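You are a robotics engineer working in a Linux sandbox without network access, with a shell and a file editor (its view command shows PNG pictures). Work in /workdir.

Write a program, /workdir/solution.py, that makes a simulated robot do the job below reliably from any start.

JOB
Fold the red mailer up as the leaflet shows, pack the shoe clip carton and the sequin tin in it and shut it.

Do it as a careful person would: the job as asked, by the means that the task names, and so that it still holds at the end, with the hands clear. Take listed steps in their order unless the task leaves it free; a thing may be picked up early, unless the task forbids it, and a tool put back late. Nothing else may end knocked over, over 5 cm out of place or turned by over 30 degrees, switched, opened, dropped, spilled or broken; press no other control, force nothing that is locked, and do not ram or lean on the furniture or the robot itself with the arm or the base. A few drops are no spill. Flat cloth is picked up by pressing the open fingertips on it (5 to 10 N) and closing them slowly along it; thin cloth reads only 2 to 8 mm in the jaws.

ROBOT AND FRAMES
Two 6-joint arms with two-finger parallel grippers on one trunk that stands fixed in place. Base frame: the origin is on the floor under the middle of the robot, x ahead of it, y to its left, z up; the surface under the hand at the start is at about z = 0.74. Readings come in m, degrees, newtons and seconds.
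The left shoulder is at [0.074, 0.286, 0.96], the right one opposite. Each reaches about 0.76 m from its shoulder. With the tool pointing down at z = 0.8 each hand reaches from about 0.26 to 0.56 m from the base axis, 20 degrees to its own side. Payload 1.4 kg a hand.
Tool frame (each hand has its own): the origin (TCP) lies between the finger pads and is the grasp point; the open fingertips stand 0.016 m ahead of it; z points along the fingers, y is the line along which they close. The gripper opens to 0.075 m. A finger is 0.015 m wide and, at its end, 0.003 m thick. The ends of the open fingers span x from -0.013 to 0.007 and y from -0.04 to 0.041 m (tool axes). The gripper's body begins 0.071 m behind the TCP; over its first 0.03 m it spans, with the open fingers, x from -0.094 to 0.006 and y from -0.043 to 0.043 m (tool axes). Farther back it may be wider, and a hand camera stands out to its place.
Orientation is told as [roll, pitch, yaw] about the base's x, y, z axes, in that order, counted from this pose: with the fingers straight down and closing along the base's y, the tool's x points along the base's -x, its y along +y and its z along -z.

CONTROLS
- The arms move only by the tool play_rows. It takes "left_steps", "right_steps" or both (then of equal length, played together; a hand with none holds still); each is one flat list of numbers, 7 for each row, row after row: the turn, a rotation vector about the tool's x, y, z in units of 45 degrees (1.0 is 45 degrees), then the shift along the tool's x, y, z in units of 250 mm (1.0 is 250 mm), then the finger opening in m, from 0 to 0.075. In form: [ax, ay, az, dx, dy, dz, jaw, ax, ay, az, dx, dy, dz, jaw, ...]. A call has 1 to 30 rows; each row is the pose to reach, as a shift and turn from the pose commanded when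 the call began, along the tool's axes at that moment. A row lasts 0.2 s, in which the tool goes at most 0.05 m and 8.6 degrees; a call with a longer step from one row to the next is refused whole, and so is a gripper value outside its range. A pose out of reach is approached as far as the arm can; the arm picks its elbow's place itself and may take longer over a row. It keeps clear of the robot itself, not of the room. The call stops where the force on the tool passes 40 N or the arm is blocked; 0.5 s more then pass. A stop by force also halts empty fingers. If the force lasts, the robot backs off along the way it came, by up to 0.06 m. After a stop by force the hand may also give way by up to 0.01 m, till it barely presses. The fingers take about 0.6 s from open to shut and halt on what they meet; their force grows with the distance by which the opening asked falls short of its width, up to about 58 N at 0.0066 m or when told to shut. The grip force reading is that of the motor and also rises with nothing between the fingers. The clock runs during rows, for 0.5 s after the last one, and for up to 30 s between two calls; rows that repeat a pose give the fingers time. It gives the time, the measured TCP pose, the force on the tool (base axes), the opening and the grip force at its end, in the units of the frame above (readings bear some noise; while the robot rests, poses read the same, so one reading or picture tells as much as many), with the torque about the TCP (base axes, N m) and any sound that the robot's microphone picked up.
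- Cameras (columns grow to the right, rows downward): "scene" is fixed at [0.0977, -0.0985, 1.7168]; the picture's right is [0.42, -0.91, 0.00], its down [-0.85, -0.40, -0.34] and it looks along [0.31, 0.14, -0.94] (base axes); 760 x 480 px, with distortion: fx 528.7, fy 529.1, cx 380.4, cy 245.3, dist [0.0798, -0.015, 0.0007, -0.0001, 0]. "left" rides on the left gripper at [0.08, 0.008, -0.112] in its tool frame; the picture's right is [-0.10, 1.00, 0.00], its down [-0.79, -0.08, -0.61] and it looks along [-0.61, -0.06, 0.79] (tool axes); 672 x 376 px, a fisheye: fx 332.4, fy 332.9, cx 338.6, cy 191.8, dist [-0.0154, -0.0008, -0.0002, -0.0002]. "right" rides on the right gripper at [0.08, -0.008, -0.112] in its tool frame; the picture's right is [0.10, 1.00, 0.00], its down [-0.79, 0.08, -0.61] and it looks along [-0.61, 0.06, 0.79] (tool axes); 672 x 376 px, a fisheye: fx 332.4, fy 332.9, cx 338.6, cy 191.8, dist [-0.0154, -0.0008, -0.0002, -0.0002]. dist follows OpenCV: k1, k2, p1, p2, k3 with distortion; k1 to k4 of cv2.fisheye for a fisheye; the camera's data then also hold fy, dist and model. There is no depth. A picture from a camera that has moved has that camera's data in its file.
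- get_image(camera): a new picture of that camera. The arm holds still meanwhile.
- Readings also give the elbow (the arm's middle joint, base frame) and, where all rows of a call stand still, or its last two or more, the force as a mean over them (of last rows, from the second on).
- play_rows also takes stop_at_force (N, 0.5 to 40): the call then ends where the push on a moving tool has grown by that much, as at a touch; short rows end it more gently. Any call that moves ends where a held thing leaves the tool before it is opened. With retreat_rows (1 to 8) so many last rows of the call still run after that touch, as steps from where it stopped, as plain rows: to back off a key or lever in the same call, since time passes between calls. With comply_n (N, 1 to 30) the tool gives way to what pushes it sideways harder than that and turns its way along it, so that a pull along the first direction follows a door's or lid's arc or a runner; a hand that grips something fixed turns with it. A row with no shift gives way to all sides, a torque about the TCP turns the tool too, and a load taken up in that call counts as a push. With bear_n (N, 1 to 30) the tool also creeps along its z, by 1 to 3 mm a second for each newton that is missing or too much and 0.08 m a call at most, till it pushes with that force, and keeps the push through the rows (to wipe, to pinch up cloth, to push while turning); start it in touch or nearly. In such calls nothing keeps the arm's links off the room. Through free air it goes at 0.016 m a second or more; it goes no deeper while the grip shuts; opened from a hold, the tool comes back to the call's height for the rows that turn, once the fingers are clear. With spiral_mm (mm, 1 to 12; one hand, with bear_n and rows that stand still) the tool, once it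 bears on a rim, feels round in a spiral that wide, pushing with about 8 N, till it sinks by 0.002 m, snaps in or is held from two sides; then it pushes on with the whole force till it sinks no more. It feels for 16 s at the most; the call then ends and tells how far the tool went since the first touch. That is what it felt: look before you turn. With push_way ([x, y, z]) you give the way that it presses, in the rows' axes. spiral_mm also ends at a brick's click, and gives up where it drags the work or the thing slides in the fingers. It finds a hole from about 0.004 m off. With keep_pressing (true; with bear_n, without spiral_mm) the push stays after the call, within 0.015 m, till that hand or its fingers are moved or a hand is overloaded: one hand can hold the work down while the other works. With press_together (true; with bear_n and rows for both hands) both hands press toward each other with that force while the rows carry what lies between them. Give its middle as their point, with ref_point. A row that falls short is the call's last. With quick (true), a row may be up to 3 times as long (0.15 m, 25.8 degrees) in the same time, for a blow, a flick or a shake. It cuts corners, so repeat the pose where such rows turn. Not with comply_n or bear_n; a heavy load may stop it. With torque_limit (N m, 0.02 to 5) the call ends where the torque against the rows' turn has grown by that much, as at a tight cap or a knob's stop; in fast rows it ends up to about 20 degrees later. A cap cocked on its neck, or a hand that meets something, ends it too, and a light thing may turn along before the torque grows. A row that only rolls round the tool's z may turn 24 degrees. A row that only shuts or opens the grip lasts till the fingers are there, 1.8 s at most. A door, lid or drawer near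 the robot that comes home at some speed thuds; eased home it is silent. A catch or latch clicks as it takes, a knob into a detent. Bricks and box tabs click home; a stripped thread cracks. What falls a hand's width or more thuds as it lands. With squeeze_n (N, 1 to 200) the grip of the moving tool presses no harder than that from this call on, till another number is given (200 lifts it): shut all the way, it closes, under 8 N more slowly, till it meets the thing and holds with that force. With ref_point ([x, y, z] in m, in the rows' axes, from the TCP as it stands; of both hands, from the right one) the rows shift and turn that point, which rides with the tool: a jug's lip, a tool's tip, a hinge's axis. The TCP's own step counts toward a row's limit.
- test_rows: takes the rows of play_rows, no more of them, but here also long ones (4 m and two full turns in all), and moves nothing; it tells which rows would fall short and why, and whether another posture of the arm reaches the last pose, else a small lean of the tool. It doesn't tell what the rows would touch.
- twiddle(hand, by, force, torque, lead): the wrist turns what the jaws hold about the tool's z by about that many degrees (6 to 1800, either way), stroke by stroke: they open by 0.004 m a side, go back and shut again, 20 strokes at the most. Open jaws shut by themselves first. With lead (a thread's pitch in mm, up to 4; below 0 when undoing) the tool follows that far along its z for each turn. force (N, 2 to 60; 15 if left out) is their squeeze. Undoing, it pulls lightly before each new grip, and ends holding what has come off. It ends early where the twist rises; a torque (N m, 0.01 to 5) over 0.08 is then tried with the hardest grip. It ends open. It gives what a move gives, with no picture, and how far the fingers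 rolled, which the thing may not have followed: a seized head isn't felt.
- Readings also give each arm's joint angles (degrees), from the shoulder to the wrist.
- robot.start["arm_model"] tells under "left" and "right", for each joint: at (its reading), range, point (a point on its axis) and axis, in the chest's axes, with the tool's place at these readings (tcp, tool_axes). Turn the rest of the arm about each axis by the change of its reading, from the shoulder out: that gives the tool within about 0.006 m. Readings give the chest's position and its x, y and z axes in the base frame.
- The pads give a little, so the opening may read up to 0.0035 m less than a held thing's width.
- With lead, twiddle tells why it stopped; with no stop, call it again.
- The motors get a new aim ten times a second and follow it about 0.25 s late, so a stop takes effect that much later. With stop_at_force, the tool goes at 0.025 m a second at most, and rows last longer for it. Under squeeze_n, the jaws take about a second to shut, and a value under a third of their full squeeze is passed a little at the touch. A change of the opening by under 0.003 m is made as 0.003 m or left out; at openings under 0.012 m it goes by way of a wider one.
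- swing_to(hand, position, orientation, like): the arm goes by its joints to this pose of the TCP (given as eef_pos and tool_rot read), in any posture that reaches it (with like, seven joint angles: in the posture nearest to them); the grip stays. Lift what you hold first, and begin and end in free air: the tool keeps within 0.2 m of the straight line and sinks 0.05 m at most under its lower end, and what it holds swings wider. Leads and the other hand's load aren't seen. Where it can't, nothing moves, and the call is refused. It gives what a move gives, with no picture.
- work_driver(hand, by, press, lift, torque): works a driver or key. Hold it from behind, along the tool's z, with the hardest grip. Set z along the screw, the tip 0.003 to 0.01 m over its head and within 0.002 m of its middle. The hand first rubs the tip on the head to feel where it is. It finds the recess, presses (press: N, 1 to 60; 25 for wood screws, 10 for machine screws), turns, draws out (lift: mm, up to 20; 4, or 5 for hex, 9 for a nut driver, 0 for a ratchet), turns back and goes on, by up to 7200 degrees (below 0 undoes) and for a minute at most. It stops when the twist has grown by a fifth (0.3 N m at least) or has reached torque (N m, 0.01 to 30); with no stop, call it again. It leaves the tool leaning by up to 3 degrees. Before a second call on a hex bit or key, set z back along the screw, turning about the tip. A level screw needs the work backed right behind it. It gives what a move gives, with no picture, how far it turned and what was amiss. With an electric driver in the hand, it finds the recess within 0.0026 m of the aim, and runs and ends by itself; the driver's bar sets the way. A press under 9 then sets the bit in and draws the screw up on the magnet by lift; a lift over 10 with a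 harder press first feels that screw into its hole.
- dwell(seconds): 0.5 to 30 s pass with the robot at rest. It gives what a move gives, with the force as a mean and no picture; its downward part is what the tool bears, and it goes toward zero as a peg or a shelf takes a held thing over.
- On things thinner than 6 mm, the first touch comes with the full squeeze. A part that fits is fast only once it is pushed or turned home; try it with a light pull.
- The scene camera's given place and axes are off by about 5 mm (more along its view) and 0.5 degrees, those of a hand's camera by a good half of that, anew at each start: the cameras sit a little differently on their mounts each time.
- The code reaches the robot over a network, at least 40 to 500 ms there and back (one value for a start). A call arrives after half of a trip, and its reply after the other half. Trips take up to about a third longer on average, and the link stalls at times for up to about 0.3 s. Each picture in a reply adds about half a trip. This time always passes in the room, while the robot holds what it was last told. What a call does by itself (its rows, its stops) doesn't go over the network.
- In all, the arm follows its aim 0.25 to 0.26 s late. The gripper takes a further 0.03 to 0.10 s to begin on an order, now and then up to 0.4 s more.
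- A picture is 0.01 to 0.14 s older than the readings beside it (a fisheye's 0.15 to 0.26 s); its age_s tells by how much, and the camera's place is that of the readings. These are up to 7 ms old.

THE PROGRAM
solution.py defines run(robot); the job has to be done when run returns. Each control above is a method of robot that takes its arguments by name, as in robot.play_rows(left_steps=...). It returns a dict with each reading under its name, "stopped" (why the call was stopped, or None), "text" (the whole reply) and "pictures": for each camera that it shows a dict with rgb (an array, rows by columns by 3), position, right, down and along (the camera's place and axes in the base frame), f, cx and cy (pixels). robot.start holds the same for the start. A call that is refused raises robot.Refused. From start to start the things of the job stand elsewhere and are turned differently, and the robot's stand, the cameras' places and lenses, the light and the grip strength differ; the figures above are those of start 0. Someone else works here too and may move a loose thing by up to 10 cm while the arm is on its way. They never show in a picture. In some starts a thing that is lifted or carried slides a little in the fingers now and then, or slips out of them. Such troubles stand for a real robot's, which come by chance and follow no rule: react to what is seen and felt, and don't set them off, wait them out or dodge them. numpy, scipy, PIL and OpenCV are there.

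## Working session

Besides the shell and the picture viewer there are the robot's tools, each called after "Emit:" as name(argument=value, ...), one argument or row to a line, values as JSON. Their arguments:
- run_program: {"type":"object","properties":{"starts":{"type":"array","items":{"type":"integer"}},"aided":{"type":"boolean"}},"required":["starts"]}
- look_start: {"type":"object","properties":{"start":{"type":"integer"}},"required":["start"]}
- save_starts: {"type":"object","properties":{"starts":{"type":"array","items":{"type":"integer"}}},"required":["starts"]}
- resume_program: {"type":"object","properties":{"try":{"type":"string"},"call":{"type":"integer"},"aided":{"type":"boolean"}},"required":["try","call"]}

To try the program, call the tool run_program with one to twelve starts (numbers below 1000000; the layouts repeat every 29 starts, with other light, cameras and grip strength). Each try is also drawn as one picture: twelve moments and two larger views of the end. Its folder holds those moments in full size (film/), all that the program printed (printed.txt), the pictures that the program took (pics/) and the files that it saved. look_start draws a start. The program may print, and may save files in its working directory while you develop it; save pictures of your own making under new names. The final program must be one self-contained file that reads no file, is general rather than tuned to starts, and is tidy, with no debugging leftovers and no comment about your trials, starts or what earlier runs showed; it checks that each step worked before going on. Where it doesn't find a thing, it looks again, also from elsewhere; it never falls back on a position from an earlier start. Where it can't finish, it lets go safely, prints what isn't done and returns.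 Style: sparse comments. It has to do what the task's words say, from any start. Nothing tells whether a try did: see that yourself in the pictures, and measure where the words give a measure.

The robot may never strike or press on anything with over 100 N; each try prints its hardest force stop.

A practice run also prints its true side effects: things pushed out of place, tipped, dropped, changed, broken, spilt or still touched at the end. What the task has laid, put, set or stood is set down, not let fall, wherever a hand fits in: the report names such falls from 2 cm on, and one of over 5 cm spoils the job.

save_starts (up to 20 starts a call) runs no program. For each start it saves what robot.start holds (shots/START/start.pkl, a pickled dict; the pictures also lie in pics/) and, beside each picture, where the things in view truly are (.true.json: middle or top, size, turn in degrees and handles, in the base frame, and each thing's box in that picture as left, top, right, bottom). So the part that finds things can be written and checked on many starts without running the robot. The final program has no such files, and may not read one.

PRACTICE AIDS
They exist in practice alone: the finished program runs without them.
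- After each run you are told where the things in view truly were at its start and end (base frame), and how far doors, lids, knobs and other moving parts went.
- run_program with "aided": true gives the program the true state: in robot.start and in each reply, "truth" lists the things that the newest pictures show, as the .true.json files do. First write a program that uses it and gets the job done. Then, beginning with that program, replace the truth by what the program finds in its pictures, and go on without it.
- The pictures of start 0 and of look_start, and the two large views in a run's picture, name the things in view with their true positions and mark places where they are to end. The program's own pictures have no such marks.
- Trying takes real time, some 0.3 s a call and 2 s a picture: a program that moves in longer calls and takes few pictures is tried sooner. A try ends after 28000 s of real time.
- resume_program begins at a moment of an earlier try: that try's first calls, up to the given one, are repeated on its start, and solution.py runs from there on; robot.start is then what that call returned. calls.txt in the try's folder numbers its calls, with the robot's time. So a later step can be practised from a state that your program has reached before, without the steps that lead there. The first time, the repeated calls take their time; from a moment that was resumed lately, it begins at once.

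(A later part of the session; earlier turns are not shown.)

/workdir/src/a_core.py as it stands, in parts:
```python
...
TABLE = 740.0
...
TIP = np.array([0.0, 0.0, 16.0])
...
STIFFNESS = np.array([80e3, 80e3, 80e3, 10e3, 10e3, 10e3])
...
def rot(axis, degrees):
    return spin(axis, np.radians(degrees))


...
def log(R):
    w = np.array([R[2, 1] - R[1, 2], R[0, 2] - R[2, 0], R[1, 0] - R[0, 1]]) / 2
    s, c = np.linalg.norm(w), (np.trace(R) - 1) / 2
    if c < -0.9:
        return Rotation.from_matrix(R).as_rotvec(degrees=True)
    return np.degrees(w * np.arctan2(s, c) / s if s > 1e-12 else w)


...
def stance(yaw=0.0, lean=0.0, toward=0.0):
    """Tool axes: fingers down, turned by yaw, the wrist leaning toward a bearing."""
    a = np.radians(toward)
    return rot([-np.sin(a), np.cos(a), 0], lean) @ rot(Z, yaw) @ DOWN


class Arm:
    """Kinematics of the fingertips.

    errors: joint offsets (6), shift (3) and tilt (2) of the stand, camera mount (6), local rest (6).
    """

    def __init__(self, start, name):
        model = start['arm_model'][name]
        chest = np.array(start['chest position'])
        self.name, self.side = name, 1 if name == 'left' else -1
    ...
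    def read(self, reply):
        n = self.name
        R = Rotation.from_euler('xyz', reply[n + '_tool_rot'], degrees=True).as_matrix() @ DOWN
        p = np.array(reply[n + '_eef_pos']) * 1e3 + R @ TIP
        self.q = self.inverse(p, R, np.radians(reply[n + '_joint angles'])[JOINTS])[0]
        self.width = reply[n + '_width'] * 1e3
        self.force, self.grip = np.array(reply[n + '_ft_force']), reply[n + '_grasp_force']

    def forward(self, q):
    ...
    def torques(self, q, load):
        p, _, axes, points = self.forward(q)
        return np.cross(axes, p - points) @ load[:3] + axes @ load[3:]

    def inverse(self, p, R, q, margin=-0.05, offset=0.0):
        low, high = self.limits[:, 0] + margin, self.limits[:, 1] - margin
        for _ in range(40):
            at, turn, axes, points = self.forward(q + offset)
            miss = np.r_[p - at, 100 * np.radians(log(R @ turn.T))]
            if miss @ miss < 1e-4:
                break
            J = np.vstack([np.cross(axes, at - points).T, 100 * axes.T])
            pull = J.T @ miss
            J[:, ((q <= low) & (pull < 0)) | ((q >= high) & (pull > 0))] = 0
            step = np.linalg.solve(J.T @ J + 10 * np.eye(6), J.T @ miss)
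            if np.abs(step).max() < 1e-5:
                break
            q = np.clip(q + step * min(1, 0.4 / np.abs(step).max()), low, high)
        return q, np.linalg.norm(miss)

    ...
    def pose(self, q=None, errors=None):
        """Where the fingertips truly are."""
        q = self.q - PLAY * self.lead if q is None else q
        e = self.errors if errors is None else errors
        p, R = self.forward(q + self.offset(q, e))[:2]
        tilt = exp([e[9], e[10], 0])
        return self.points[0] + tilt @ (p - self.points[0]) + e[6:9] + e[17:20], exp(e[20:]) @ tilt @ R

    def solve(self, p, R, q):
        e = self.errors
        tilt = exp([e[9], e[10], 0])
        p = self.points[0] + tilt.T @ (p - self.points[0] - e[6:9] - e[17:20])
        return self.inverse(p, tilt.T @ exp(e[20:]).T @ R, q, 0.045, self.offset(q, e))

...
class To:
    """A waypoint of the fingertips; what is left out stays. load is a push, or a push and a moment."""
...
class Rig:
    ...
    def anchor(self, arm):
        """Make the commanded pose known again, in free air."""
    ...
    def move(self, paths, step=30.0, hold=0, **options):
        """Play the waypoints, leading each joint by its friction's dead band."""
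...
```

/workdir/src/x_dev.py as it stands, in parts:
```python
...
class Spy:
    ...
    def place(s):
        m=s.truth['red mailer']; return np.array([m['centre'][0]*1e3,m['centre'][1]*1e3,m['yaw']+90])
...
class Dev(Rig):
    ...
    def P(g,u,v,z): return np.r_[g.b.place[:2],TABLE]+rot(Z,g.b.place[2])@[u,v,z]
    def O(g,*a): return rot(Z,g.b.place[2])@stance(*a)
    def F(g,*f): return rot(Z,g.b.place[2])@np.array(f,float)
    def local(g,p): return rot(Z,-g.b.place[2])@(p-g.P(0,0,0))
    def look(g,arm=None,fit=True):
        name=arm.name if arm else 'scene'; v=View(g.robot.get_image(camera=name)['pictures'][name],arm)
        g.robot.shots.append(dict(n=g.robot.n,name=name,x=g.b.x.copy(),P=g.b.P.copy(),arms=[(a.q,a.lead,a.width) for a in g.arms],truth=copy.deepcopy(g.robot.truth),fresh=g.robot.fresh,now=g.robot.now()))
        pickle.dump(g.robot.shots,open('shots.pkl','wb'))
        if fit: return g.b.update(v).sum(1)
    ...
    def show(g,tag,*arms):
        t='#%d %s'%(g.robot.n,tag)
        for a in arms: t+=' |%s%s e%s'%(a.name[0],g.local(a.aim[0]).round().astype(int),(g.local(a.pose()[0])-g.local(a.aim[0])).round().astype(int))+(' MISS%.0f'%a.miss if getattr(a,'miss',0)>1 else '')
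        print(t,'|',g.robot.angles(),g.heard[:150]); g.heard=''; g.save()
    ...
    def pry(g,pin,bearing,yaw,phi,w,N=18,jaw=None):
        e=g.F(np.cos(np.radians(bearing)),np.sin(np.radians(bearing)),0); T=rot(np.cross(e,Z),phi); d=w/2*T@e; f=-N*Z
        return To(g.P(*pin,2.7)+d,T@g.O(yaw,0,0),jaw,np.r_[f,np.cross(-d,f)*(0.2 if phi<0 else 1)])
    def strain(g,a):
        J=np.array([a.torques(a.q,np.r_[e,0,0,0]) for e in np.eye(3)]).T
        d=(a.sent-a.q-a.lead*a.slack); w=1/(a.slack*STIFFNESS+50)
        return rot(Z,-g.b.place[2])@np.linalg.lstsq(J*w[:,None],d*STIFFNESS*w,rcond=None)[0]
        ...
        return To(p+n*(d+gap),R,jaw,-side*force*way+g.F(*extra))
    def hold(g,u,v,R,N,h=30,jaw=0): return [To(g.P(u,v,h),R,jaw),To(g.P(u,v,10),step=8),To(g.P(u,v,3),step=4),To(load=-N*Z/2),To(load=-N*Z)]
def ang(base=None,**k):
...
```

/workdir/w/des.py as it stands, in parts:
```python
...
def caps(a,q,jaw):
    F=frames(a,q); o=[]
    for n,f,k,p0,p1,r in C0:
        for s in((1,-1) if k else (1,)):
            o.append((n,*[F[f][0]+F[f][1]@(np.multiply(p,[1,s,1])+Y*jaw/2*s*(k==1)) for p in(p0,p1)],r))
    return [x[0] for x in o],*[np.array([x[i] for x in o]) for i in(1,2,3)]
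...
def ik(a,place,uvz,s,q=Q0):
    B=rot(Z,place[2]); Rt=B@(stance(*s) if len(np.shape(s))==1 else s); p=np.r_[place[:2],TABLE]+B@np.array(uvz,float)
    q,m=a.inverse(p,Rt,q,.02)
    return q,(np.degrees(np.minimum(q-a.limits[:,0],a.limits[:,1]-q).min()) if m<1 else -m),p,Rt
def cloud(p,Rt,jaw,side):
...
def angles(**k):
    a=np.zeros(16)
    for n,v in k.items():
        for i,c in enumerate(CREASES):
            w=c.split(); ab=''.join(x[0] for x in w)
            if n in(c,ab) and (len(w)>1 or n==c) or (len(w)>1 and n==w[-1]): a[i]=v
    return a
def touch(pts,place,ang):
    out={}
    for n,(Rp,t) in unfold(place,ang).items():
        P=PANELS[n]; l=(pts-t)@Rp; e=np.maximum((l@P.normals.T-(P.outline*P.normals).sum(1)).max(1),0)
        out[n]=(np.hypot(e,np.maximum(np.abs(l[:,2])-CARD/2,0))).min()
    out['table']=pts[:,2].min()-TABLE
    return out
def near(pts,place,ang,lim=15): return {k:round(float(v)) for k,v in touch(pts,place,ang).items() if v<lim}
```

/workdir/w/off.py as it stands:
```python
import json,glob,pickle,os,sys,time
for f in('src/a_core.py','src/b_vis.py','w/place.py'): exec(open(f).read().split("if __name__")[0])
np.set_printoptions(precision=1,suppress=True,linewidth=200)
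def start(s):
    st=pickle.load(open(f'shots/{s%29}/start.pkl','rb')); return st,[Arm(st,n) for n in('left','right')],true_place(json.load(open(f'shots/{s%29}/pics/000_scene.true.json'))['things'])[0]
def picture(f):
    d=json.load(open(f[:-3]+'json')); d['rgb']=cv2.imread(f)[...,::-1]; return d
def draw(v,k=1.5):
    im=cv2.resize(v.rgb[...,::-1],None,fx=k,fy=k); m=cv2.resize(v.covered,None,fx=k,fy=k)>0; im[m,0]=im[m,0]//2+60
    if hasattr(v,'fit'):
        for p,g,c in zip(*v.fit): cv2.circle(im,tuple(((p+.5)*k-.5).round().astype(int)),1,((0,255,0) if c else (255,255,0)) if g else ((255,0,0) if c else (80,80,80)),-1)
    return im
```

```bash
cd /workdir; cat >> w/des.py <<'E'
def body(a,q):
    nm,A,B,r=caps(a,q,0); pts=np.r_[A[:-1],B]; rr=np.r_[r[:-1],r]
    return (pts[:,0]-rr-np.where(np.abs(pts[:,1])<140,188,174)).min()
def aimed(d,n):
    z=np.array(d,float)/np.linalg.norm(d); y=n-(n@z)*z; y/=np.linalg.norm(y); return np.c_[np.cross(y,z),y,z]
E
cat > w/d6.py <<'E'
exec(open('w/des.py').read())
pl=(400,0,0); out=[]
for yaw in range(-150,91,15):
  for lean in(35,42,50,57):
    for tw in(85,100,115,130):
      q,m,p,Rt=ik(L,pl,(-20,55,3),(yaw,lean,tw))
      if m<8 or body(L,q)<8: continue
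      c=cloud(p,Rt,0,1); up=c[np.linalg.norm(c-p,axis=1)>25]
      if up[:,2].min()-TABLE<6: continue
      best=0
      for b in range(95,161,5):
        t=touch(c,pl,angles(back=b)); 
        if min(t[k] for k in('lid','tuck','left wing','left back ear','back'))<8: break
        best=b
      out.append((best,yaw,lean,tw,round(m),round(body(L,q)),round(up[:,2].min()-TABLE)))
for o in sorted(out,key=lambda o:-o[0])[:8]: print(o)
for th,r,v,lean,tw,jaw in((0,100,-62,70,-122,75),(20,102,-60,72,-115,75),(45,104,-58,72,-102,75),(70,104,-58,70,-92,75),(90,104,-58,67,-90,75),(110,104,-58,68,-98,40),(135,104,-58,72,-106,30),(160,100,-58,68,-106,25)):
    c,s=np.cos(np.radians(th)),np.sin(np.radians(th)); n=np.array([-s,0,c]); Rt=aimed(stance(0,lean,tw)[:,2],n)
    tip=np.array([51.5+r*c,v,1.35+r*s])-1.35*n; tip[2]=max(tip[2],3.3)
    q,m,p,Rt=ik(R,pl,tip+jaw/2*Rt[:,1],Rt); cl=cloud(p,Rt,jaw,-1)
    print(th,round(m),np.degrees(q).round(),round(body(R,q)),near(cl,pl,angles(back=max(th,9)),12))
E
python w/d6.py
```

```text
(125, -150, 42, 130, 11, 8, 10)
(125, -150, 50, 115, 10, 14, 12)
(125, -120, 57, 115, 25, 13, 9)
(125, -105, 50, 130, 27, 10, 12)
(120, -150, 42, 115, 9, 30, 14)
(120, -150, 57, 100, 8, 41, 8)
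(120, -135, 35, 130, 26, 22, 16)
(120, -135, 42, 115, 24, 36, 16)
0 44 [ 10.  61. 100. -43.  46.  69.] 206 {'lid': 3, 'right back ear': 8, 'right wing': 0, 'table': 0}
20 37 [ 11.  54. 101. -37.  39.  47.] 209 {'lid': 0, 'right wing': 0}
45 27 [ 12.  45. 103. -19.  29.   7.] 204 {'lid': 0, 'right wing': 0}
70 23 [ 13.  36. 108.   2.  25. -34.] 186 {'lid': 0, 'tuck': 4, 'right wing': 0}
90 25 [ 14.  28. 118.   3.  27. -57.] 146 {'lid': 0, 'tuck': 2, 'right wing': 0}
110 31 [ 17.  23. 138. -27.  33. -60.] 77 {'lid': 0, 'tuck': 2, 'right wing': 0}
135 15 [ 22.  35. 156. -73.  41. -69.] 2 {'lid': 0, 'tuck': 2, 'right wing': 1}
160 4 [ 24.  49. 157. -84.  45. -94.] -18 {'base': 8, 'front': 8, 'lid': 0, 'tuck': 11, 'right front ear': 12, 'right wing': 3, 'table': 11}
```

```bash
cd /workdir; python - <<'E'
s=open('src/a_core.py').read()
s=s.replace('''class Arm:
    """Kinematics''','''def aimed(way, across):
    """Tool axes: fingers along way, closing as nearly as may be along across."""
    y = across - (across @ way) * way
    y /= np.linalg.norm(y)
    return np.c_[np.cross(y, way), y, way]


class Arm:
    """Kinematics''')
s=s.replace('''    def inverse(self, p''','''    def lacking(self):
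        """The push that would take the fingertips the rest of the way to their aim."""
        J = np.array([self.torques(self.q, np.r_[e, 0, 0, 0]) for e in np.eye(3)])
        return np.linalg.solve(J / STIFFNESS @ J.T, self.aim[0] - self.pose()[0])

    def inverse(self, p''')
open('src/a_core.py','w').write(s)
s=open('src/x_dev.py').read()
s=s.replace('''    def hold(g,''','''    def sweep(g,a,shape,stops,step=10,limit=3,gain=.7,tag='',extra=0*Z,also=()):
        for t0,t1 in zip(stops,stops[1:]):
            path=[]
            for t in np.linspace(t0,t1,int(abs(t1-t0)//8)+2)[1:]:
                w,T=shape(t); w.load[:3]+=T@extra; path.append(w)
            g.move({a:path},step)
            extra=np.clip(extra+gain*T.T@a.lacking(),-limit,limit); g.show('%s%d x%s F%s'%(tag,t1,extra,T.T@g.F(*g.strain(a))),a,*also)
        return extra
    def hold(g,''')
open('src/x_dev.py','w').write(s)
E
cat > w/e20.py <<'E'
def run(robot):
    g=Dev(robot); L,R=g.arms; P,O=g.P,g.O
    def back(K,M):
        K=np.array(K,float)
        def shape(t):
            _,r,v,lean,tw,roll,jaw,tilt=[np.interp(t,K[:,0],k) for k in K.T]; T=rot(Z,g.b.place[2])@rot(Y,-t)
            Rt=aimed(O(0,lean,tw)[:,2],(rot(Z,g.b.place[2])@rot(Y,-roll))[:,2])
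            p=P(51.5,v,1.35)+T@[r,0,-1.35 if jaw else -6]; p[2]=max(p[2],TABLE+3.3)
            return To(p+jaw/2*Rt[:,1],Rt,jaw,M(t)/r*T@[-np.tan(np.radians(tilt)),0,1]),T
        return shape
    lift=back([(0,100,-62,70,-122,0,75,0),(20,102,-60,72,-115,20,75,0),(45,104,-58,72,-102,45,75,0),(70,104,-58,70,-92,70,75,0),(90,104,-58,67,-90,88,75,0),(120,104,-58,65,-90,105,75,0)],lambda t:380*min(1,t/12))
    w=lift(0)[0]; out=w.p-62*np.r_[w.R[:2,2],0]
    g.move({R:[To(out+40*Z,w.R,75),To(out+Z,step=8)]},hold=1); g.show('rod',R)
    roll=lambda phi,w,**k:g.pry((36.5,95),0,-90,phi,w,N=20,**k); w2=roll(-2,75)
    g.move({L:[To(w2.p+40*Z,w2.R,75),To(w2.p+8*Z,step=8),To(w2.p,step=4),w2]},hold=1)
    g.move({L:[roll(-2,71,jaw=0)]},hold=5,squeeze_n=13); g.show('sq w%.1f g%.1f'%(L.width,L.grip),L)
    g.move({L:[roll(5,L.width)]},6); g.show('r w%.1f g%.1f'%(L.width,L.grip),L)
    g.move({R:[To(w.p+Z)]},14,hold=1); g.show('under w%.1f'%L.width,R)
    g.move({L:[To(jaw=75),To(load=0*Z),To(L.aim[0]+40*Z,step=15)]},squeeze_n=200); g.show('off',L); g.look(R,0)
    H=O(-120,50,108)
    g.move({L:[To(P(-18,52,45),H,0)]+g.hold(-18,52,H,22)},hold=1); g.show('held',L); g.look(None,0)
    g.sweep(R,lift,[0,12,25,40,58,76,95,115],also=[L]); g.look(None,0)
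E
./mk w/e20.py 026 21
```

```text
(no output)
```

Emit:
resume_program(
  try="runs/026_start9",
  call=21,
  aided=true,
)

```text
start 9: the program ran to its end; ended at 74 s after 17 calls; force stops 0; side effects: mailer is still touched; mailer back is still touched; mailer lid is still touched; mailer flap is still touched; picture: runs/027_start9/film.png
truly, at the start (base frame, m): red mailer middle [0.381, 0.036, 0.741], turned -85.0 degrees; shoe clip carton middle [0.395, -0.337, 0.748], turned -159.0 degrees; red mailer inside top [0.385, 0.037, 0.743], turned -85.0 degrees; sequin tin middle [0.462, 0.338, 0.748], turned -87.0 degrees; red mailer right front ear middle [0.311, -0.078, 0.741], turned to -0.0 degrees (shut 90.0, open 0.0); red mailer right outer wall middle [0.391, -0.081, 0.741], turned to -0.0 degrees (shut 90.0, open 0.0); red mailer right wall top middle [0.394, -0.114, 0.741], turned to -0.0 degrees (shut 90.0, open 0.0); red mailer front wall middle [0.301, 0.029, 0.741], turned to 0.0 degrees (shut 90.0, open 0.0); red mailer right inner wall middle [0.397, -0.146, 0.741], turned to -0.0 degrees (shut 90.0, open 0.0); red mailer right back ear middle [0.47, -0.064, 0.741], turned to 0.0 degrees (shut 90.0, open 0.0); red mailer left front ear middle [0.293, 0.137, 0.741], turned to -0.0 degrees (shut 90.0, open 0.0); red mailer left outer wall middle [0.371, 0.154, 0.741], turned to -0.0 degrees (shut 90.0, open 0.0); red mailer left wall top middle [0.368, 0.187, 0.741], turned to -0.0 degrees (shut 90.0, open 0.0); red mailer left inner wall middle [0.365, 0.219, 0.741], turned to -0.0 degrees (shut 90.0, open 0.0); red mailer back wall middle [0.462, 0.043, 0.741], turned to -0.0 degrees (shut 90.0, open 0.0);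 red mailer left back ear middle [0.451, 0.15, 0.741], turned to 0.0 degrees (shut 90.0, open 0.0)
truly, at the end (base frame, m): red mailer middle [0.31, 0.058, 0.744], turned -117.0 degrees; shoe clip carton middle [0.395, -0.337, 0.748], turned -159.0 degrees; red mailer inside top [0.314, 0.056, 0.746], turned -117.0 degrees; sequin tin middle [0.462, 0.338, 0.748], turned -87.0 degrees; red mailer right lid wing middle [0.356, -0.073, 0.845], turned to 2.1 degrees (shut 90.0, open 0.0); red mailer back wall middle [0.369, 0.029, 0.77], turned to 61.1 degrees (shut 90.0, open 0.0); red mailer left back ear middle [0.418, 0.124, 0.765], turned to -1.5 degrees (shut 90.0, open 0.0); red mailer right back ear middle [0.32, -0.067, 0.772], turned to 0.0 degrees (shut 90.0, open 0.0); red mailer lid middle [0.401, 0.015, 0.842], turned to 4.2 degrees (shut 90.0, open 0.0); red mailer left outer wall middle [0.364, 0.163, 0.742], turned to 1.7 degrees (shut 90.0, open 0.0); red mailer left lid wing middle [0.446, 0.103, 0.839], turned to 0.7 degrees (shut 90.0, open 0.0); red mailer left wall top middle [0.379, 0.192, 0.742], turned to 0.4 degrees (shut 90.0, open 0.0); red mailer tuck flap middle [0.43, 0.002, 0.91], turned to 0.1 degrees (shut 90.0, open 0.0); red mailer front wall middle [0.238, 0.095, 0.745], turned to 1.2 degrees (shut 90.0, open 0.0); red mailer right outer wall middle [0.257, -0.047, 0.747], turned to -1.2 degrees (shut 90.0, open 0.0); red mailer left front ear middle [0.288, 0.19, 0.742], turned to 1.5 degrees (shut 90.0, open 0.0)
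truly, parts that move: red mailer right front ear turns from 90 (shut) to 0 (open) degrees: -0 at the start, -0 to -0 on the way, 0 at the end; red mailer right outer wall turns from 90 (shut) to 0 (open) degrees: -0 at the start, -2.2 to -0 on the way, -1.2 at the end; red mailer right wall top turns from 90 (shut) to 0 (open) degrees: -0 at the start, -0.7 to 0.2 on the way, -0.7 at the end; red mailer front wall turns from 90 (shut) to 0 (open) degrees: 0 at the start, 0 to 4.6 on the way, 1.2 at the end; red mailer right inner wall turns from 90 (shut) to 0 (open) degrees: -0 at the start, -0 to -0 on the way, -0 at the end; red mailer right back ear turns from 90 (shut) to 0 (open) degrees: 0 at the start, 0 to 0 on the way, 0 at the end; red mailer left front ear turns from 90 (shut) to 0 (open) degrees: -0 at the start, -0 to 11.9 on the way, 1.5 at the end; red mailer left outer wall turns from 90 (shut) to 0 (open) degrees: -0 at the start, -0 to 12.4 on the way, 1.7 at the end
#22 rod |r[ 127 -101   40] e[-3  0 -2] |  box(388 22 3) 
#24 sq w70.4 g10.1 |l[72 95  1] e[-2 -1 -5] |  box(388 22 3) 
#25 r w70.1 g8.0 |l[72 95  6] e[-2 -1 -5] | ba=9 lbe=3 box(388 22 3) 
#26 under w69.8 |r[158 -51  40] e[-1  0 -2] | ba=9 lfe=2 lbe=4 lo=2 box(388 22 3) z3 t2 
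#27 off |l[72 95 46] e[ 0  2 -3] | lfe=2 lo=2 box(387 23 3) z7 t3 
#29 held |l[-15  47   6] e[ 0  1 -1] | ba=4 lfe=2 lo=3 rw=4 box(388 23 4) z5 t3 stops so far: 1 stopped in row 22 (left hand): the arm was blocked (hand on something outside); the commanded pose is now the measured one
#31 12 x[ 1.5  2.1 -2.9] F[0.2 1.6 0.2] |r[150 -47  56] e[-2  0 15] |l[-15  47   6] e[ 4 -4  5] | fr=2 ba=6 lfe=9 lbe=2 lo=9 rw=6 box(391 21 4) z17 t10 stops so far: 1
#32 25 x[ 1.6  2.6 -3. ] F[ 0.1  1.7 -0.1] |r[134 -44  76] e[0 0 6] |l[-15  47   6] e[ 5 -4  6] | fr=2 ba=10 li=5 lfe=10 lbe=2 lo=10 rw=12 box(393 20 4) z19 t11 stops so far: 1
#33 40 x[ 1.3  3.  -3. ] F[0.3 2.3 1.2] |r[109 -44  93] e[ 2 -2  4] |l[-15  47   6] e[ 6 -5  7] | fr=3 ba=20 li=7 lfe=12 lo=12 rw=17 box(394 19 4) z22 t13 stops so far: 1
#34 58 x[ 0.5  3.  -3. ] F[0.5 3.1 1.5] |r[ 76 -48 106] e[ 4 -2  5] |l[-15  47   6] e[ 6 -6  8] | fr=3 ba=42 li=7 lfe=12 lo=12 ro=-2 rw=15 box(393 19 4) z23 t13 stops so far: 1
#35 76 x[-0.8  3.  -3. ] F[-0.4  4.2  1.3] |r[ 42 -54 110] e[ 6 -4  6] |l[-15  47   6] e[ 5 -7  8] | fr=3 ba=62 li=7 lfe=12 lbe=-6 lo=12 ro=-2 rw=9 box(392 18 3) z23 t13 stops so far: 1
#36 95 x[-2.1  3.  -3. ] F[-1.1  3.9  1.1] |r[  6 -58 105] e[ 2 -3  3] |l[-15  47   6] e[ 0 -8  6] | fr=5 ba=77 li=6 lfe=7 lbe=-7 lo=8 rw=2 box(379 14 -4) z16 t9 stops so far: 1
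#37 115 x[-3.  3. -3.] F[-2.   3.6  0.4] |r[-28 -61  90] e[-6 -3 -2] |l[-15  47   6] e[-4 -4  0] | ba=61 li=4 lo=2 rw=2 box(310 58 -27) z3 t2 stops so far: 1
```

```bash
cd /workdir; cat > w/e21.py <<'E'
def run(robot):
    g=Dev(robot); L,R=g.arms; P,O=g.P,g.O
    def off(a):
        (p,Rt),(p1,R1)=a.forward(a.sent)[:2],a.forward(a.q)[:2]
        return '%s rot%.0f dq%s f%s'%((p-p1-(Rt-R1)@TIP).round(),np.linalg.norm(log(Rt.T@R1)),np.degrees(a.sent-a.q).round(),a.force)
    for H,loads in((O(-120,50,108),(10,14,17,20,23,26,30)),(O(-120,50,108),(22,)),(O(-90,25,100),(14,20,25,30,35))):
        g.move({L:[To(P(-18,52,45),H,0)]+g.hold(-18,52,H,4)},hold=1)
        for N in loads:
            ok=g.move({L:[To(load=-N*Z)]},hold=1); print(N,off(L),(g.local(L.pose()[0])).round(1),g.heard[:90]); g.heard=''
            if not ok: break
        g.move({L:[To(load=0*Z),To(L.aim[0]+45*Z)]},hold=1)
        if L.adrift: g.anchor(L)
E
./mk w/e21.py 026 21
```

```text
(no output)
```

Emit:
resume_program(
  try="runs/026_start9",
  call=21,
)

```text
start 9: the program ran to its end; ended at 73 s after 19 calls; force stops 0; side effects: none; picture: runs/028_start9/film.png
truly, at the start (base frame, m): red mailer middle [0.381, 0.036, 0.741], turned -85.0 degrees; shoe clip carton middle [0.395, -0.337, 0.748], turned -159.0 degrees; red mailer inside top [0.385, 0.037, 0.743], turned -85.0 degrees; sequin tin middle [0.462, 0.338, 0.748], turned -87.0 degrees; red mailer right front ear middle [0.311, -0.078, 0.741], turned to -0.0 degrees (shut 90.0, open 0.0); red mailer right outer wall middle [0.391, -0.081, 0.741], turned to -0.0 degrees (shut 90.0, open 0.0); red mailer right wall top middle [0.394, -0.114, 0.741], turned to -0.0 degrees (shut 90.0, open 0.0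); red mailer front wall middle [0.301, 0.029, 0.741], turned to 0.0 degrees (shut 90.0, open 0.0); red mailer right inner wall middle [0.397, -0.146, 0.741], turned to -0.0 degrees (shut 90.0, open 0.0); red mailer right back ear middle [0.47, -0.064, 0.741], turned to 0.0 degrees (shut 90.0, open 0.0); red mailer left front ear middle [0.293, 0.137, 0.741], turned to -0.0 degrees (shut 90.0, open 0.0); red mailer left outer wall middle [0.371, 0.154, 0.741], turned to -0.0 degrees (shut 90.0, open 0.0); red mailer left wall top middle [0.368, 0.187, 0.741], turned to -0.0 degrees (shut 90.0, open 0.0); red mailer left inner wall middle [0.365, 0.219, 0.741], turned to -0.0 degrees (shut 90.0, open 0.0); red mailer back wall middle [0.462, 0.043, 0.741], turned to -0.0 degrees (shut 90.0, open 0.0); red mailer left back ear middle [0.451, 0.15, 0.741], turned to 0.0 degrees (shut 90.0, open 0.0)
truly, at the end (base frame, m): red mailer middle [0.388, 0.022, 0.742], turned -87.0 degrees; shoe clip carton middle [0.395, -0.337, 0.748], turned -159.0 degrees; red mailer inside top [0.392, 0.022, 0.743], turned -87.0 degrees; sequin tin middle [0.462, 0.338, 0.748], turned -87.0 degrees; red mailer left outer wall middle [0.382, 0.139, 0.742], turned to 0.0 degrees (shut 90.0, open 0.0); red mailer left front ear middle [0.303, 0.125, 0.742], turned to 0.0 degrees (shut 90.0, open 0.0); red mailer front wall middle [0.307, 0.018, 0.742], turned to 0.1 degrees (shut 90.0, open 0.0); red mailer left wall top middle [0.38, 0.172, 0.742], turned to 0.2 degrees (shut 90.0, open 0.0); red mailer right wall top middle [0.395, -0.129, 0.742], turned to 0.2 degrees (shut 90.0, open 0.0); red mailer right inner wall middle [0.397, -0.161, 0.742], turned to -0.0 degrees (shut 90.0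, open 0.0); red mailer left back ear middle [0.462, 0.133, 0.742], turned to 0.1 degrees (shut 90.0, open 0.0); red mailer right outer wall middle [0.394, -0.096, 0.742], turned to 0.0 degrees (shut 90.0, open 0.0); red mailer back wall middle [0.469, 0.026, 0.742], turned to 0.0 degrees (shut 90.0, open 0.0); red mailer left inner wall middle [0.379, 0.204, 0.742], turned to -0.0 degrees (shut 90.0, open 0.0); red mailer right front ear middle [0.314, -0.09, 0.742], turned to 0.0 degrees (shut 90.0, open 0.0); red mailer right back ear middle [0.473, -0.082, 0.742], turned to 0.0 degrees (shut 90.0, open 0.0)
truly, parts that move: red mailer right front ear turns from 90 (shut) to 0 (open) degrees: -0 at the start, -0 to -0 on the way, 0 at the end; red mailer right outer wall turns from 90 (shut) to 0 (open) degrees: -0 at the start, -0 to -0 on the way, 0 at the end; red mailer right wall top turns from 90 (shut) to 0 (open) degrees: -0 at the start, -0 to 0.2 on the way, 0.2 at the end; red mailer front wall turns from 90 (shut) to 0 (open) degrees: 0 at the start, 0 to 0.1 on the way, 0.1 at the end; red mailer right inner wall turns from 90 (shut) to 0 (open) degrees: -0 at the start, -0 to -0 on the way, -0 at the end; red mailer right back ear turns from 90 (shut) to 0 (open) degrees: 0 at the start, 0 to 0 on the way, 0 at the end; red mailer left front ear turns from 90 (shut) to 0 (open) degrees: -0 at the start, -0 to -0 on the way, 0 at the end; red mailer left outer wall turns from 90 (shut) to 0 (open) degrees: -0 at the start, -0 to -0 on the way, 0 at the end
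10 [-41.  32. -48.] rot15 dq[-0.  3.  1. 10.  2.  1.] f[-2.5  2.1 15.6] [-20.5  50.5   0.9] 
14 [-61.  47. -62.] rot21 dq[-0.  4.  2. 14.  3.  2.] f[-2.5  1.1 18.2] [-21.9  50.5  -0.6] 
17 [-74.  58. -70.] rot25 dq[-0.  5.  2. 17.  4.  2.] f[-3.1 -0.5 18.9] [-24.8  51.   -2.1] 
20 [-89.  69. -76.] rot29 dq[-0.  5.  2. 20.  4.  3.] f[-2.8  0.  21.4] [-27.6  51.5  -4.6] 
23 [0. 0. 0.] rot0 dq[0. 0. 0. 0. 0. 0.] f[1.2 0.4 5. ] [-18.5  49.    3.1] stops so far: 1 stopped in row 2 (left hand): the arm was blocked (hand on something outsi
22 [0. 0. 0.] rot0 dq[0. 0. 0. 0. 0. 0.] f[0.8 0.5 4.6] [-16.2  49.8   3.2] stops so far: 1stops so far: 1stops so far: 1stops so far: 2 stopped in row 5 (left hand):
14 [-48.  40. -42.] rot13 dq[0. 5. 3. 5. 2. 1.] f[ 0.9 -0.9 18. ] [-21.7  54.8   1.7] stops so far: 2stops so far: 2stops so far: 2stops so far: 2
20 [-66.  55. -50.] rot18 dq[0. 6. 4. 8. 3. 1.] f[ 1.9 -1.2 22.1] [-25.   57.1  -0.7] stops so far: 2
25 [-80.  70. -52.] rot22 dq[ 0.  7.  4. 10.  4.  1.] f[ 1.1 -1.8 25.4] [-28.5  57.5  -4.8] stops so far: 2
30 [-97.  84. -56.] rot26 dq[ 0.  8.  5. 12.  4.  1.] f[ 0.6 -1.  28.3] [-29.3  57.8  -5.7] stops so far: 2
35 [-114.   98.  -58.] rot31 dq[ 0.  9.  6. 14.  5.  1.] f[ 2.2 -3.3 32.2] [-30.1  57.8  -6.8] stops so far: 2
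```

```bash
cd /workdir; cat >> w/des.py <<'E'
def nmax(a,q): return np.radians(18)/np.abs(a.torques(q,np.r_[0,0,-1.,0,0,0])/STIFFNESS).max()
E
cat > w/d6.py <<'E'
exec(open('w/des.py').read())
pl=(400,0,0); out=[]
for yaw in range(-150,91,15):
  for lean in(25,35,42,50):
    for tw in(70,85,100,115,130):
      q,m,p,Rt=ik(L,pl,(-20,52,3),(yaw,lean,tw))
      if m<8 or body(L,q)<8 or nmax(L,q)<20: continue
      q2=q+L.torques(q,np.r_[0,0,-20.,0,0,0])/STIFFNESS
      if np.degrees(np.minimum(q2-L.limits[:,0],L.limits[:,1]-q2).min())<5: continue
      c=cloud(p,Rt,0,1); up=c[np.linalg.norm(c-p,axis=1)>25]
      if up[:,2].min()-TABLE<6: continue
      best=0
      for b in range(95,161,5):
        t=touch(c,pl,angles(back=b)); 
        if min(t[k] for k in('lid','tuck','left wing','left back ear','back'))<8: break
        best=b
      out.append((best,yaw,lean,tw,round(m),round(body(L,q)),round(up[:,2].min()-TABLE),round(nmax(L,q))))
for o in sorted(out,key=lambda o:-o[0])[:10]: print(o)
for s,uv in(((-90,50,90),(0,142,3)),((-90,40,90),(0,160,3)),((75,30,75),(0,142,3)),((80,35,80),(0,140,3))):
    q,m,p,Rt=ik(L,pl,uv,s); c=cloud(p,Rt,75,1); print(s,round(m),round(body(L,q)),round(nmax(L,q)),[near(c,pl,angles(back=b),25) for b in(120,160)])
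E
python w/d6.py
```

```text
(120, -135, 35, 130, 26, 22, 16, 21)
(120, -120, 35, 130, 38, 29, 19, 23)
(120, -105, 42, 130, 34, 21, 16, 20)
(115, -135, 35, 115, 24, 45, 19, 23)
(115, -135, 50, 100, 22, 58, 12, 22)
(115, -120, 25, 130, 41, 54, 22, 32)
(115, -120, 35, 115, 39, 54, 19, 24)
(115, -120, 42, 115, 35, 44, 16, 21)
(115, -105, 35, 130, 40, 39, 19, 24)
(115, -105, 42, 115, 37, 53, 16, 22)
(-90, 50, 90) 39 157 29 [{'left front ear': 16, 'left back ear': 7, 'left outer': 0, 'left top': 0, 'left inner': 3, 'left wing': 13, 'table': -2}, {'left front ear': 16, 'left back ear': 7, 'left outer': 0, 'left top': 0, 'left inner': 3, 'left wing': 14, 'table': -2}]
(-90, 40, 90) 40 159 38 [{'left front ear': 24, 'left back ear': 20, 'left outer': 10, 'left top': 4, 'left inner': 0, 'left wing': 10, 'table': -1}, {'left front ear': 24, 'left back ear': 24, 'left outer': 10, 'left top': 4, 'left inner': 0, 'left wing': 25, 'table': -1}]
(75, 30, 75) 39 195 25 [{'left front ear': 16, 'left back ear': 0, 'left outer': 0, 'left top': 0, 'left inner': 0, 'table': 0}, {'left front ear': 16, 'left back ear': 0, 'left outer': 0, 'left top': 0, 'left inner': 0, 'table': 0}]
(80, 35, 80) 36 192 23 [{'left front ear': 16, 'left back ear': 2, 'left outer': 0, 'left top': 0, 'left inner': 0, 'table': 0}, {'left front ear': 16, 'left back ear': 0, 'left outer': 0, 'left top': 0, 'left inner': 0, 'table': 0}]
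```

```bash
cd /workdir; python - <<'E'
s=open('w/e20.py').read()
i=s.index("    H=O(-120")
s=s[:i]+'''    H=O(-120,35,118)
    g.move({L:[To(P(-18,52,45),H,0)]+g.hold(-18,52,H,20)},hold=1); g.show('held',L)
    g.sweep(R,lift,[0,12,25,40,58,76,95,112],also=[L])
    def slack(shape,t):
        w=shape(t)[0]; w.load*=0; return w
    g.move({R:[slack(lift,t) for t in(100,85,70,52)]},16); g.show('rest',R)
    H=O(-90,42,90)
    g.move({R:[To(R.aim[0]-85*R.aim[1][:,2])],L:[To(load=0*Z),To(L.aim[0]+[0,0,12],step=10),To(P(0,155,60),H,75)]},hold=1); g.show('out',R,L); g.look(None,0); g.look(L,0); g.look(R,0)
    def push(t):
        T=rot(Z,g.b.place[2])@rot(Y,-t); tilt=np.interp(t,[90,125,160],[0,20,12])
        return To(P(51.5,-45,1.35)+T@[98,0,-7],O(8,np.interp(t,[70,160],[68,52]),-82),0,400*np.clip((t-58)/54,0,1)/98*T@[-np.tan(np.radians(tilt)),0,1]),T
    w=slack(push,42)
    g.move({L:g.hold(0,155,H,25,jaw=75),R:[To(w.p-100*w.R[:,2],w.R,0),To(w.p,step=16)]},hold=1); g.show('in',R,L)
    g.sweep(R,push,[42,75,100,118,135,150,162],also=[L]); g.look(None,0)
    g.move({R:[slack(push,t) for t in(150,135,120,105,90,75)]},16); g.show('rest',R)
'''
open('w/e22.py','w').write(s)
E
./mk w/e22.py 026 21
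```

```text
(no output)
```

Emit:
resume_program(
  try="runs/026_start9",
  call=21,
  aided=true,
)

```text
start 9: the program ran to its end; ended at 103 s after 29 calls; force stops 1, the hardest at 40 N; side effects: mailer left side is still touched; mailer left roll is still touched; mailer left inner is still touched; picture: runs/029_start9/film.png
truly, at the start (base frame, m): red mailer middle [0.381, 0.036, 0.741], turned -85.0 degrees; shoe clip carton middle [0.395, -0.337, 0.748], turned -159.0 degrees; red mailer inside top [0.385, 0.037, 0.743], turned -85.0 degrees; sequin tin middle [0.462, 0.338, 0.748], turned -87.0 degrees; red mailer right front ear middle [0.311, -0.078, 0.741], turned to -0.0 degrees (shut 90.0, open 0.0); red mailer right outer wall middle [0.391, -0.081, 0.741], turned to -0.0 degrees (shut 90.0, open 0.0); red mailer right wall top middle [0.394, -0.114, 0.741], turned to -0.0 degrees (shut 90.0, open 0.0); red mailer front wall middle [0.301, 0.029, 0.741], turned to 0.0 degrees (shut 90.0, open 0.0); red mailer right inner wall middle [0.397, -0.146, 0.741], turned to -0.0 degrees (shut 90.0, open 0.0); red mailer right back ear middle [0.47, -0.064, 0.741], turned to 0.0 degrees (shut 90.0, open 0.0); red mailer left front ear middle [0.293, 0.137, 0.741], turned to -0.0 degrees (shut 90.0, open 0.0); red mailer left outer wall middle [0.371, 0.154, 0.741], turned to -0.0 degrees (shut 90.0, open 0.0); red mailer left wall top middle [0.368, 0.187, 0.741], turned to -0.0 degrees (shut 90.0, open 0.0); red mailer left inner wall middle [0.365, 0.219, 0.741], turned to -0.0 degrees (shut 90.0, open 0.0); red mailer back wall middle [0.462, 0.043, 0.741], turned to -0.0 degrees (shut 90.0, open 0.0); red mailer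 left back ear middle [0.451, 0.15, 0.741], turned to 0.0 degrees (shut 90.0, open 0.0)
truly, at the end (base frame, m): red mailer middle [0.284, 0.036, 0.742], turned -117.0 degrees; shoe clip carton middle [0.395, -0.337, 0.748], turned -159.0 degrees; red mailer inside top [0.288, 0.034, 0.743], turned -117.0 degrees; sequin tin middle [0.462, 0.338, 0.748], turned -87.0 degrees; red mailer left inner wall middle [0.366, 0.199, 0.741], turned to -0.1 degrees (shut 90.0, open 0.0); red mailer left wall top middle [0.352, 0.171, 0.741], turned to 0.1 degrees (shut 90.0, open 0.0); red mailer left outer wall middle [0.337, 0.142, 0.741], turned to -0.0 degrees (shut 90.0, open 0.0); red mailer tuck flap middle [0.429, -0.037, 0.889], turned to -1.2 degrees (shut 90.0, open 0.0); red mailer left back ear middle [0.394, 0.101, 0.764], turned to 0.3 degrees (shut 90.0, open 0.0); red mailer lid middle [0.389, -0.017, 0.828], turned to 1.1 degrees (shut 90.0, open 0.0); red mailer left front ear middle [0.261, 0.168, 0.742], turned to 1.3 degrees (shut 90.0, open 0.0); red mailer left lid wing middle [0.433, 0.071, 0.828], turned to -1.3 degrees (shut 90.0, open 0.0); red mailer right lid wing middle [0.343, -0.104, 0.83], turned to 5.6 degrees (shut 90.0, open 0.0); red mailer back wall middle [0.346, 0.005, 0.765], turned to 52.4 degrees (shut 90.0, open 0.0); red mailer front wall middle [0.212, 0.072, 0.742], turned to 0.5 degrees (shut 90.0, open 0.0); red mailer right back ear middle [0.297, -0.091, 0.764], turned to 0.8 degrees (shut 90.0, open 0.0)
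truly, parts that move: red mailer right front ear turns from 90 (shut) to 0 (open) degrees: -0 at the start, -0 to -0 on the way, 0 at the end; red mailer right outer wall turns from 90 (shut) to 0 (open) degrees: -0 at the start, -0.8 to 0.1 on the way, 0 at the end; red mailer right wall top turns from 90 (shut) to 0 (open) degrees: -0 at the start, -0 to 0.2 on the way, 0.1 at the end; red mailer front wall turns from 90 (shut) to 0 (open) degrees: 0 at the start, 0 to 0.5 on the way, 0.5 at the end; red mailer right inner wall turns from 90 (shut) to 0 (open) degrees: -0 at the start, -0 to -0 on the way, -0 at the end; red mailer right back ear turns from 90 (shut) to 0 (open) degrees: 0 at the start, 0 to 0.9 on the way, 0.8 at the end; red mailer left front ear turns from 90 (shut) to 0 (open) degrees: -0 at the start, -0 to 3.2 on the way, 1.3 at the end; red mailer left outer wall turns from 90 (shut) to 0 (open) degrees: -0 at the start, -0.1 to 3.9 on the way, -0 at the end
3] e[-13   3 -10] | ba=11 rw=7 box(390 21 4) 
#30 12 x[0.6 0.2 0.6] F[0.1 0.3 2.9] |r[150 -47  56] e[-6 -1 -9] |l[-18  52   3] e[-13   3  -9] | ba=14 rw=12 box(390 21 4) z2 t1 
#31 25 x[ 1.5 -0.2  1.1] F[1.3 0.3 3. ] |r[134 -44  76] e[-8  2 -9] |l[-18  52   3] e[-12   3  -8] | ba=26 lfe=3 lo=4 rw=14 box(391 22 4) z5 t3 
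#32 40 x[1.6 0.4 0.3] F[0.6 0.7 2.7] |r[109 -44  93] e[-3  0  2] |l[-18  52   3] e[-12   3  -9] | ba=43 li=3 lfe=2 lo=3 rw=18 box(391 22 4) z4 t2 
#33 58 x[ 1.4  0.6 -0.5] F[0.8 1.6 1.8] |r[ 76 -48 106] e[-3  1  3] |l[-18  52   3] e[-12   3 -10] | ba=63 li=5 rw=10 box(391 22 4) 
#34 76 x[ 1.4  0.3 -1. ] F[0.4 1.2 1.4] |r[ 42 -54 110] e[-5  3  1] |l[-18  52   3] e[-12   3 -10] | ba=80 li=5 rw=6 box(390 22 4) 
#35 95 x[ 1.1  0.  -1.8] F[0.  0.7 1.3] |r[  6 -58 105] e[-7  2  0] |l[-18  52   3] e[-12   3 -10] | ba=99 li=5 rw=6 box(390 22 4) 
#36 112 x[ 1.   0.1 -1.1] F[0.5 0.3 3.2] |r[-23 -61  93] e[7 0 4] |l[-18  52   3] e[-12   3 -10] | ba=108 tu=-3 rw=6 box(390 22 4) 
#37 rest |r[ 87 -46 103] e[-2 -2 -4] | ba=60 li=2 rw=6 box(390 22 4) 
#38 out |r[  74 -126  130] e[ 2 -1 -4] |l[  0 155  60] e[ 0  2 -1] | ba~60 rw=6 box(386 24 4) 
#42 in |r[129 -45  62] e[-3  2 -7] MISS48 |l[  0 155   3] e[-11   3  -6] | ba=52 rw=6 box(372 34 4) 
#43 75 x[-0.  -0.3  0. ] F[0. 0. 0.] |r[ 99 -45 105] e[0 1 1] MISS17 |l[  0 155   3] e[-7  0  1] | ba=69 rw=5 box(352 29 -3) z2 t1 stops so far: 1, the hardest at 40 N stopped in row 13 (left hand): the force on the tool passed its limit at 40 N (the readings are from after the st
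#44 100 x[ 2.3 -0.2 -3. ] F[-0.9  1.7 -1.2] |r[ 41 -45  99] e[-22  -4 -25] |l[  0 155   3] e[-7 -2  2] | ba=63 rw=6 box(306 30 -20) z3 t1 stops so far: 1, the hardest at 40 N
#45 118 x[ 2.5  0.3 -3. ] F[-1.9  2.5 -0.8] |r[ 12 -45  91] e[-15  -4 -12] |l[  0 155   3] e[-7 -2  2] | ba=63 rw=6 box(301 31 -21) stops so far: 1, the hardest at 40 N
#46 135 x[ 2.  0. -3.] F[-0.9  1.2  0.4] |r[-13 -45  76] e[-15  -2 -10] |l[  0 155   3] e[-7 -2  2] | ba=64 rw=6 box(289 34 -25) stops so far: 1, the hardest at 40 N
#47 150 x[ 1.2 -0.1 -3. ] F[-1.3  1.6  0.7] |r[-30 -45  56] e[-16  -4 -11] |l[  0 155   3] e[-7 -2  2] | ba=65 rw=6 box(286 36 -26) stops so far: 1, the hardest at 40 N
#48 162 x[ 0.2  0.5 -3. ] F[-1.4  2.2  1.7] |r[-40 -45  38] e[-13  -6  -9] |l[  0 155   3] e[-7 -2  2] | ba=64 rw=6 box(284 36 -27) stops so far: 1, the hardest at 40 N
#50 rest |r[ 84 -45  94] e[ -4  -3 -12] | ba=52 rw=6 box(284 36 -27) stops so far: 1, the hardest at 40 N
```

```bash
cd /workdir; head -8 runs/029_start9/printed.txt | cut -c1-150; cat > w/e23.py <<'E'
def run(robot):
    g=Dev(robot); L,R=g.arms; P,O=g.P,g.O
    g.b.place[:]+=[-2,2,1]
    def slack(shape,t):
        w=shape(t)[0]; w.load*=0; return w
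    def push(t):
        T=rot(Z,g.b.place[2])@rot(Y,-t); tilt=np.interp(t,[90,125,160],[0,20,12])
        return To(P(51.5,np.interp(t,[40,80],[-60,-45]),1.35)+T@[95,0,-7],O(np.interp(t,[40,90],[-15,8]),np.interp(t,[70,160],[68,52]),np.interp(t,[40,90],[-105,-82])),0,300*np.clip((t-52)/54,0,1)/95*T@[-np.tan(np.radians(tilt)),0,1]),T
    w=slack(push,38); H=O(-90,35,90)
    g.move({L:g.hold(0,155,H,18,jaw=75),R:[To(R.aim[0]-[0,25,0],jaw=0),To(w.p-85*w.R[:,2],w.R)]},hold=1); g.show('held f%s'%L.force,R,L)
    g.move({R:[w]},16); g.show('in f%s'%L.force,R)
    g.sweep(R,push,[38,70,95,115,132,148,162],also=[L]); g.look(None,0); print(L.force)
    g.move({R:[slack(push,t) for t in(150,135,120,105,90,75)]},16); g.show('rest',R)
    g.move({R:[To(R.aim[0]-100*R.aim[1][:,2]),To(P(0,-190,130),O(0,35,-100),75)],L:[To(load=0*Z),To(L.aim[0]+12*Z,step=10),To(P(0,190,130),O(0,35,100),75)]},hold=1); g.show('out',R,L); g.look(None,0); g.look(L,0); g.look(R,0); g.show('end')
E
./mk w/e23.py 029 38
```

```text
#22 rod |r[ 127 -101   40] e[-2  0 -1] |  box(388 22 3) 
#24 sq w70.7 g11.7 |l[72 95  1] e[-3 -2 -5] |  box(388 22 3) 
#25 r w70.4 g9.7 |l[72 95  6] e[-3 -1 -5] | ba=9 lbe=3 box(388 22 3) 
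#26 under w70.1 |r[158 -51  40] e[-2 -1 -2] | ba=9 lfe=2 lbe=3 lo=2 box(388 22 3) z3 t2 
#27 off |l[72 95 46] e[-1  2 -3] | lfe=2 lo=2 box(387 23 3) z7 t3 
#29 held |l[-18  52   3] e[-13   3 -10] | ba=11 rw=7 box(390 21 4) 
#30 12 x[0.6 0.2 0.6] F[0.1 0.3 2.9] |r[150 -47  56] e[-6 -1 -9] |l[-18  52   3] e[-13   3  -9] | ba=14 rw=12 box(390 21 4) z2 t1 
#31 25 x[ 1.5 -0.2  1.1] F[1.3 0.3 3. ] |r[134 -44  76] e[-8  2 -9] |l[-18  52   3] e[-12   3  -8] | ba=26 lfe=3 lo=4 rw=14 box(391 22 4) z5 t3 
```

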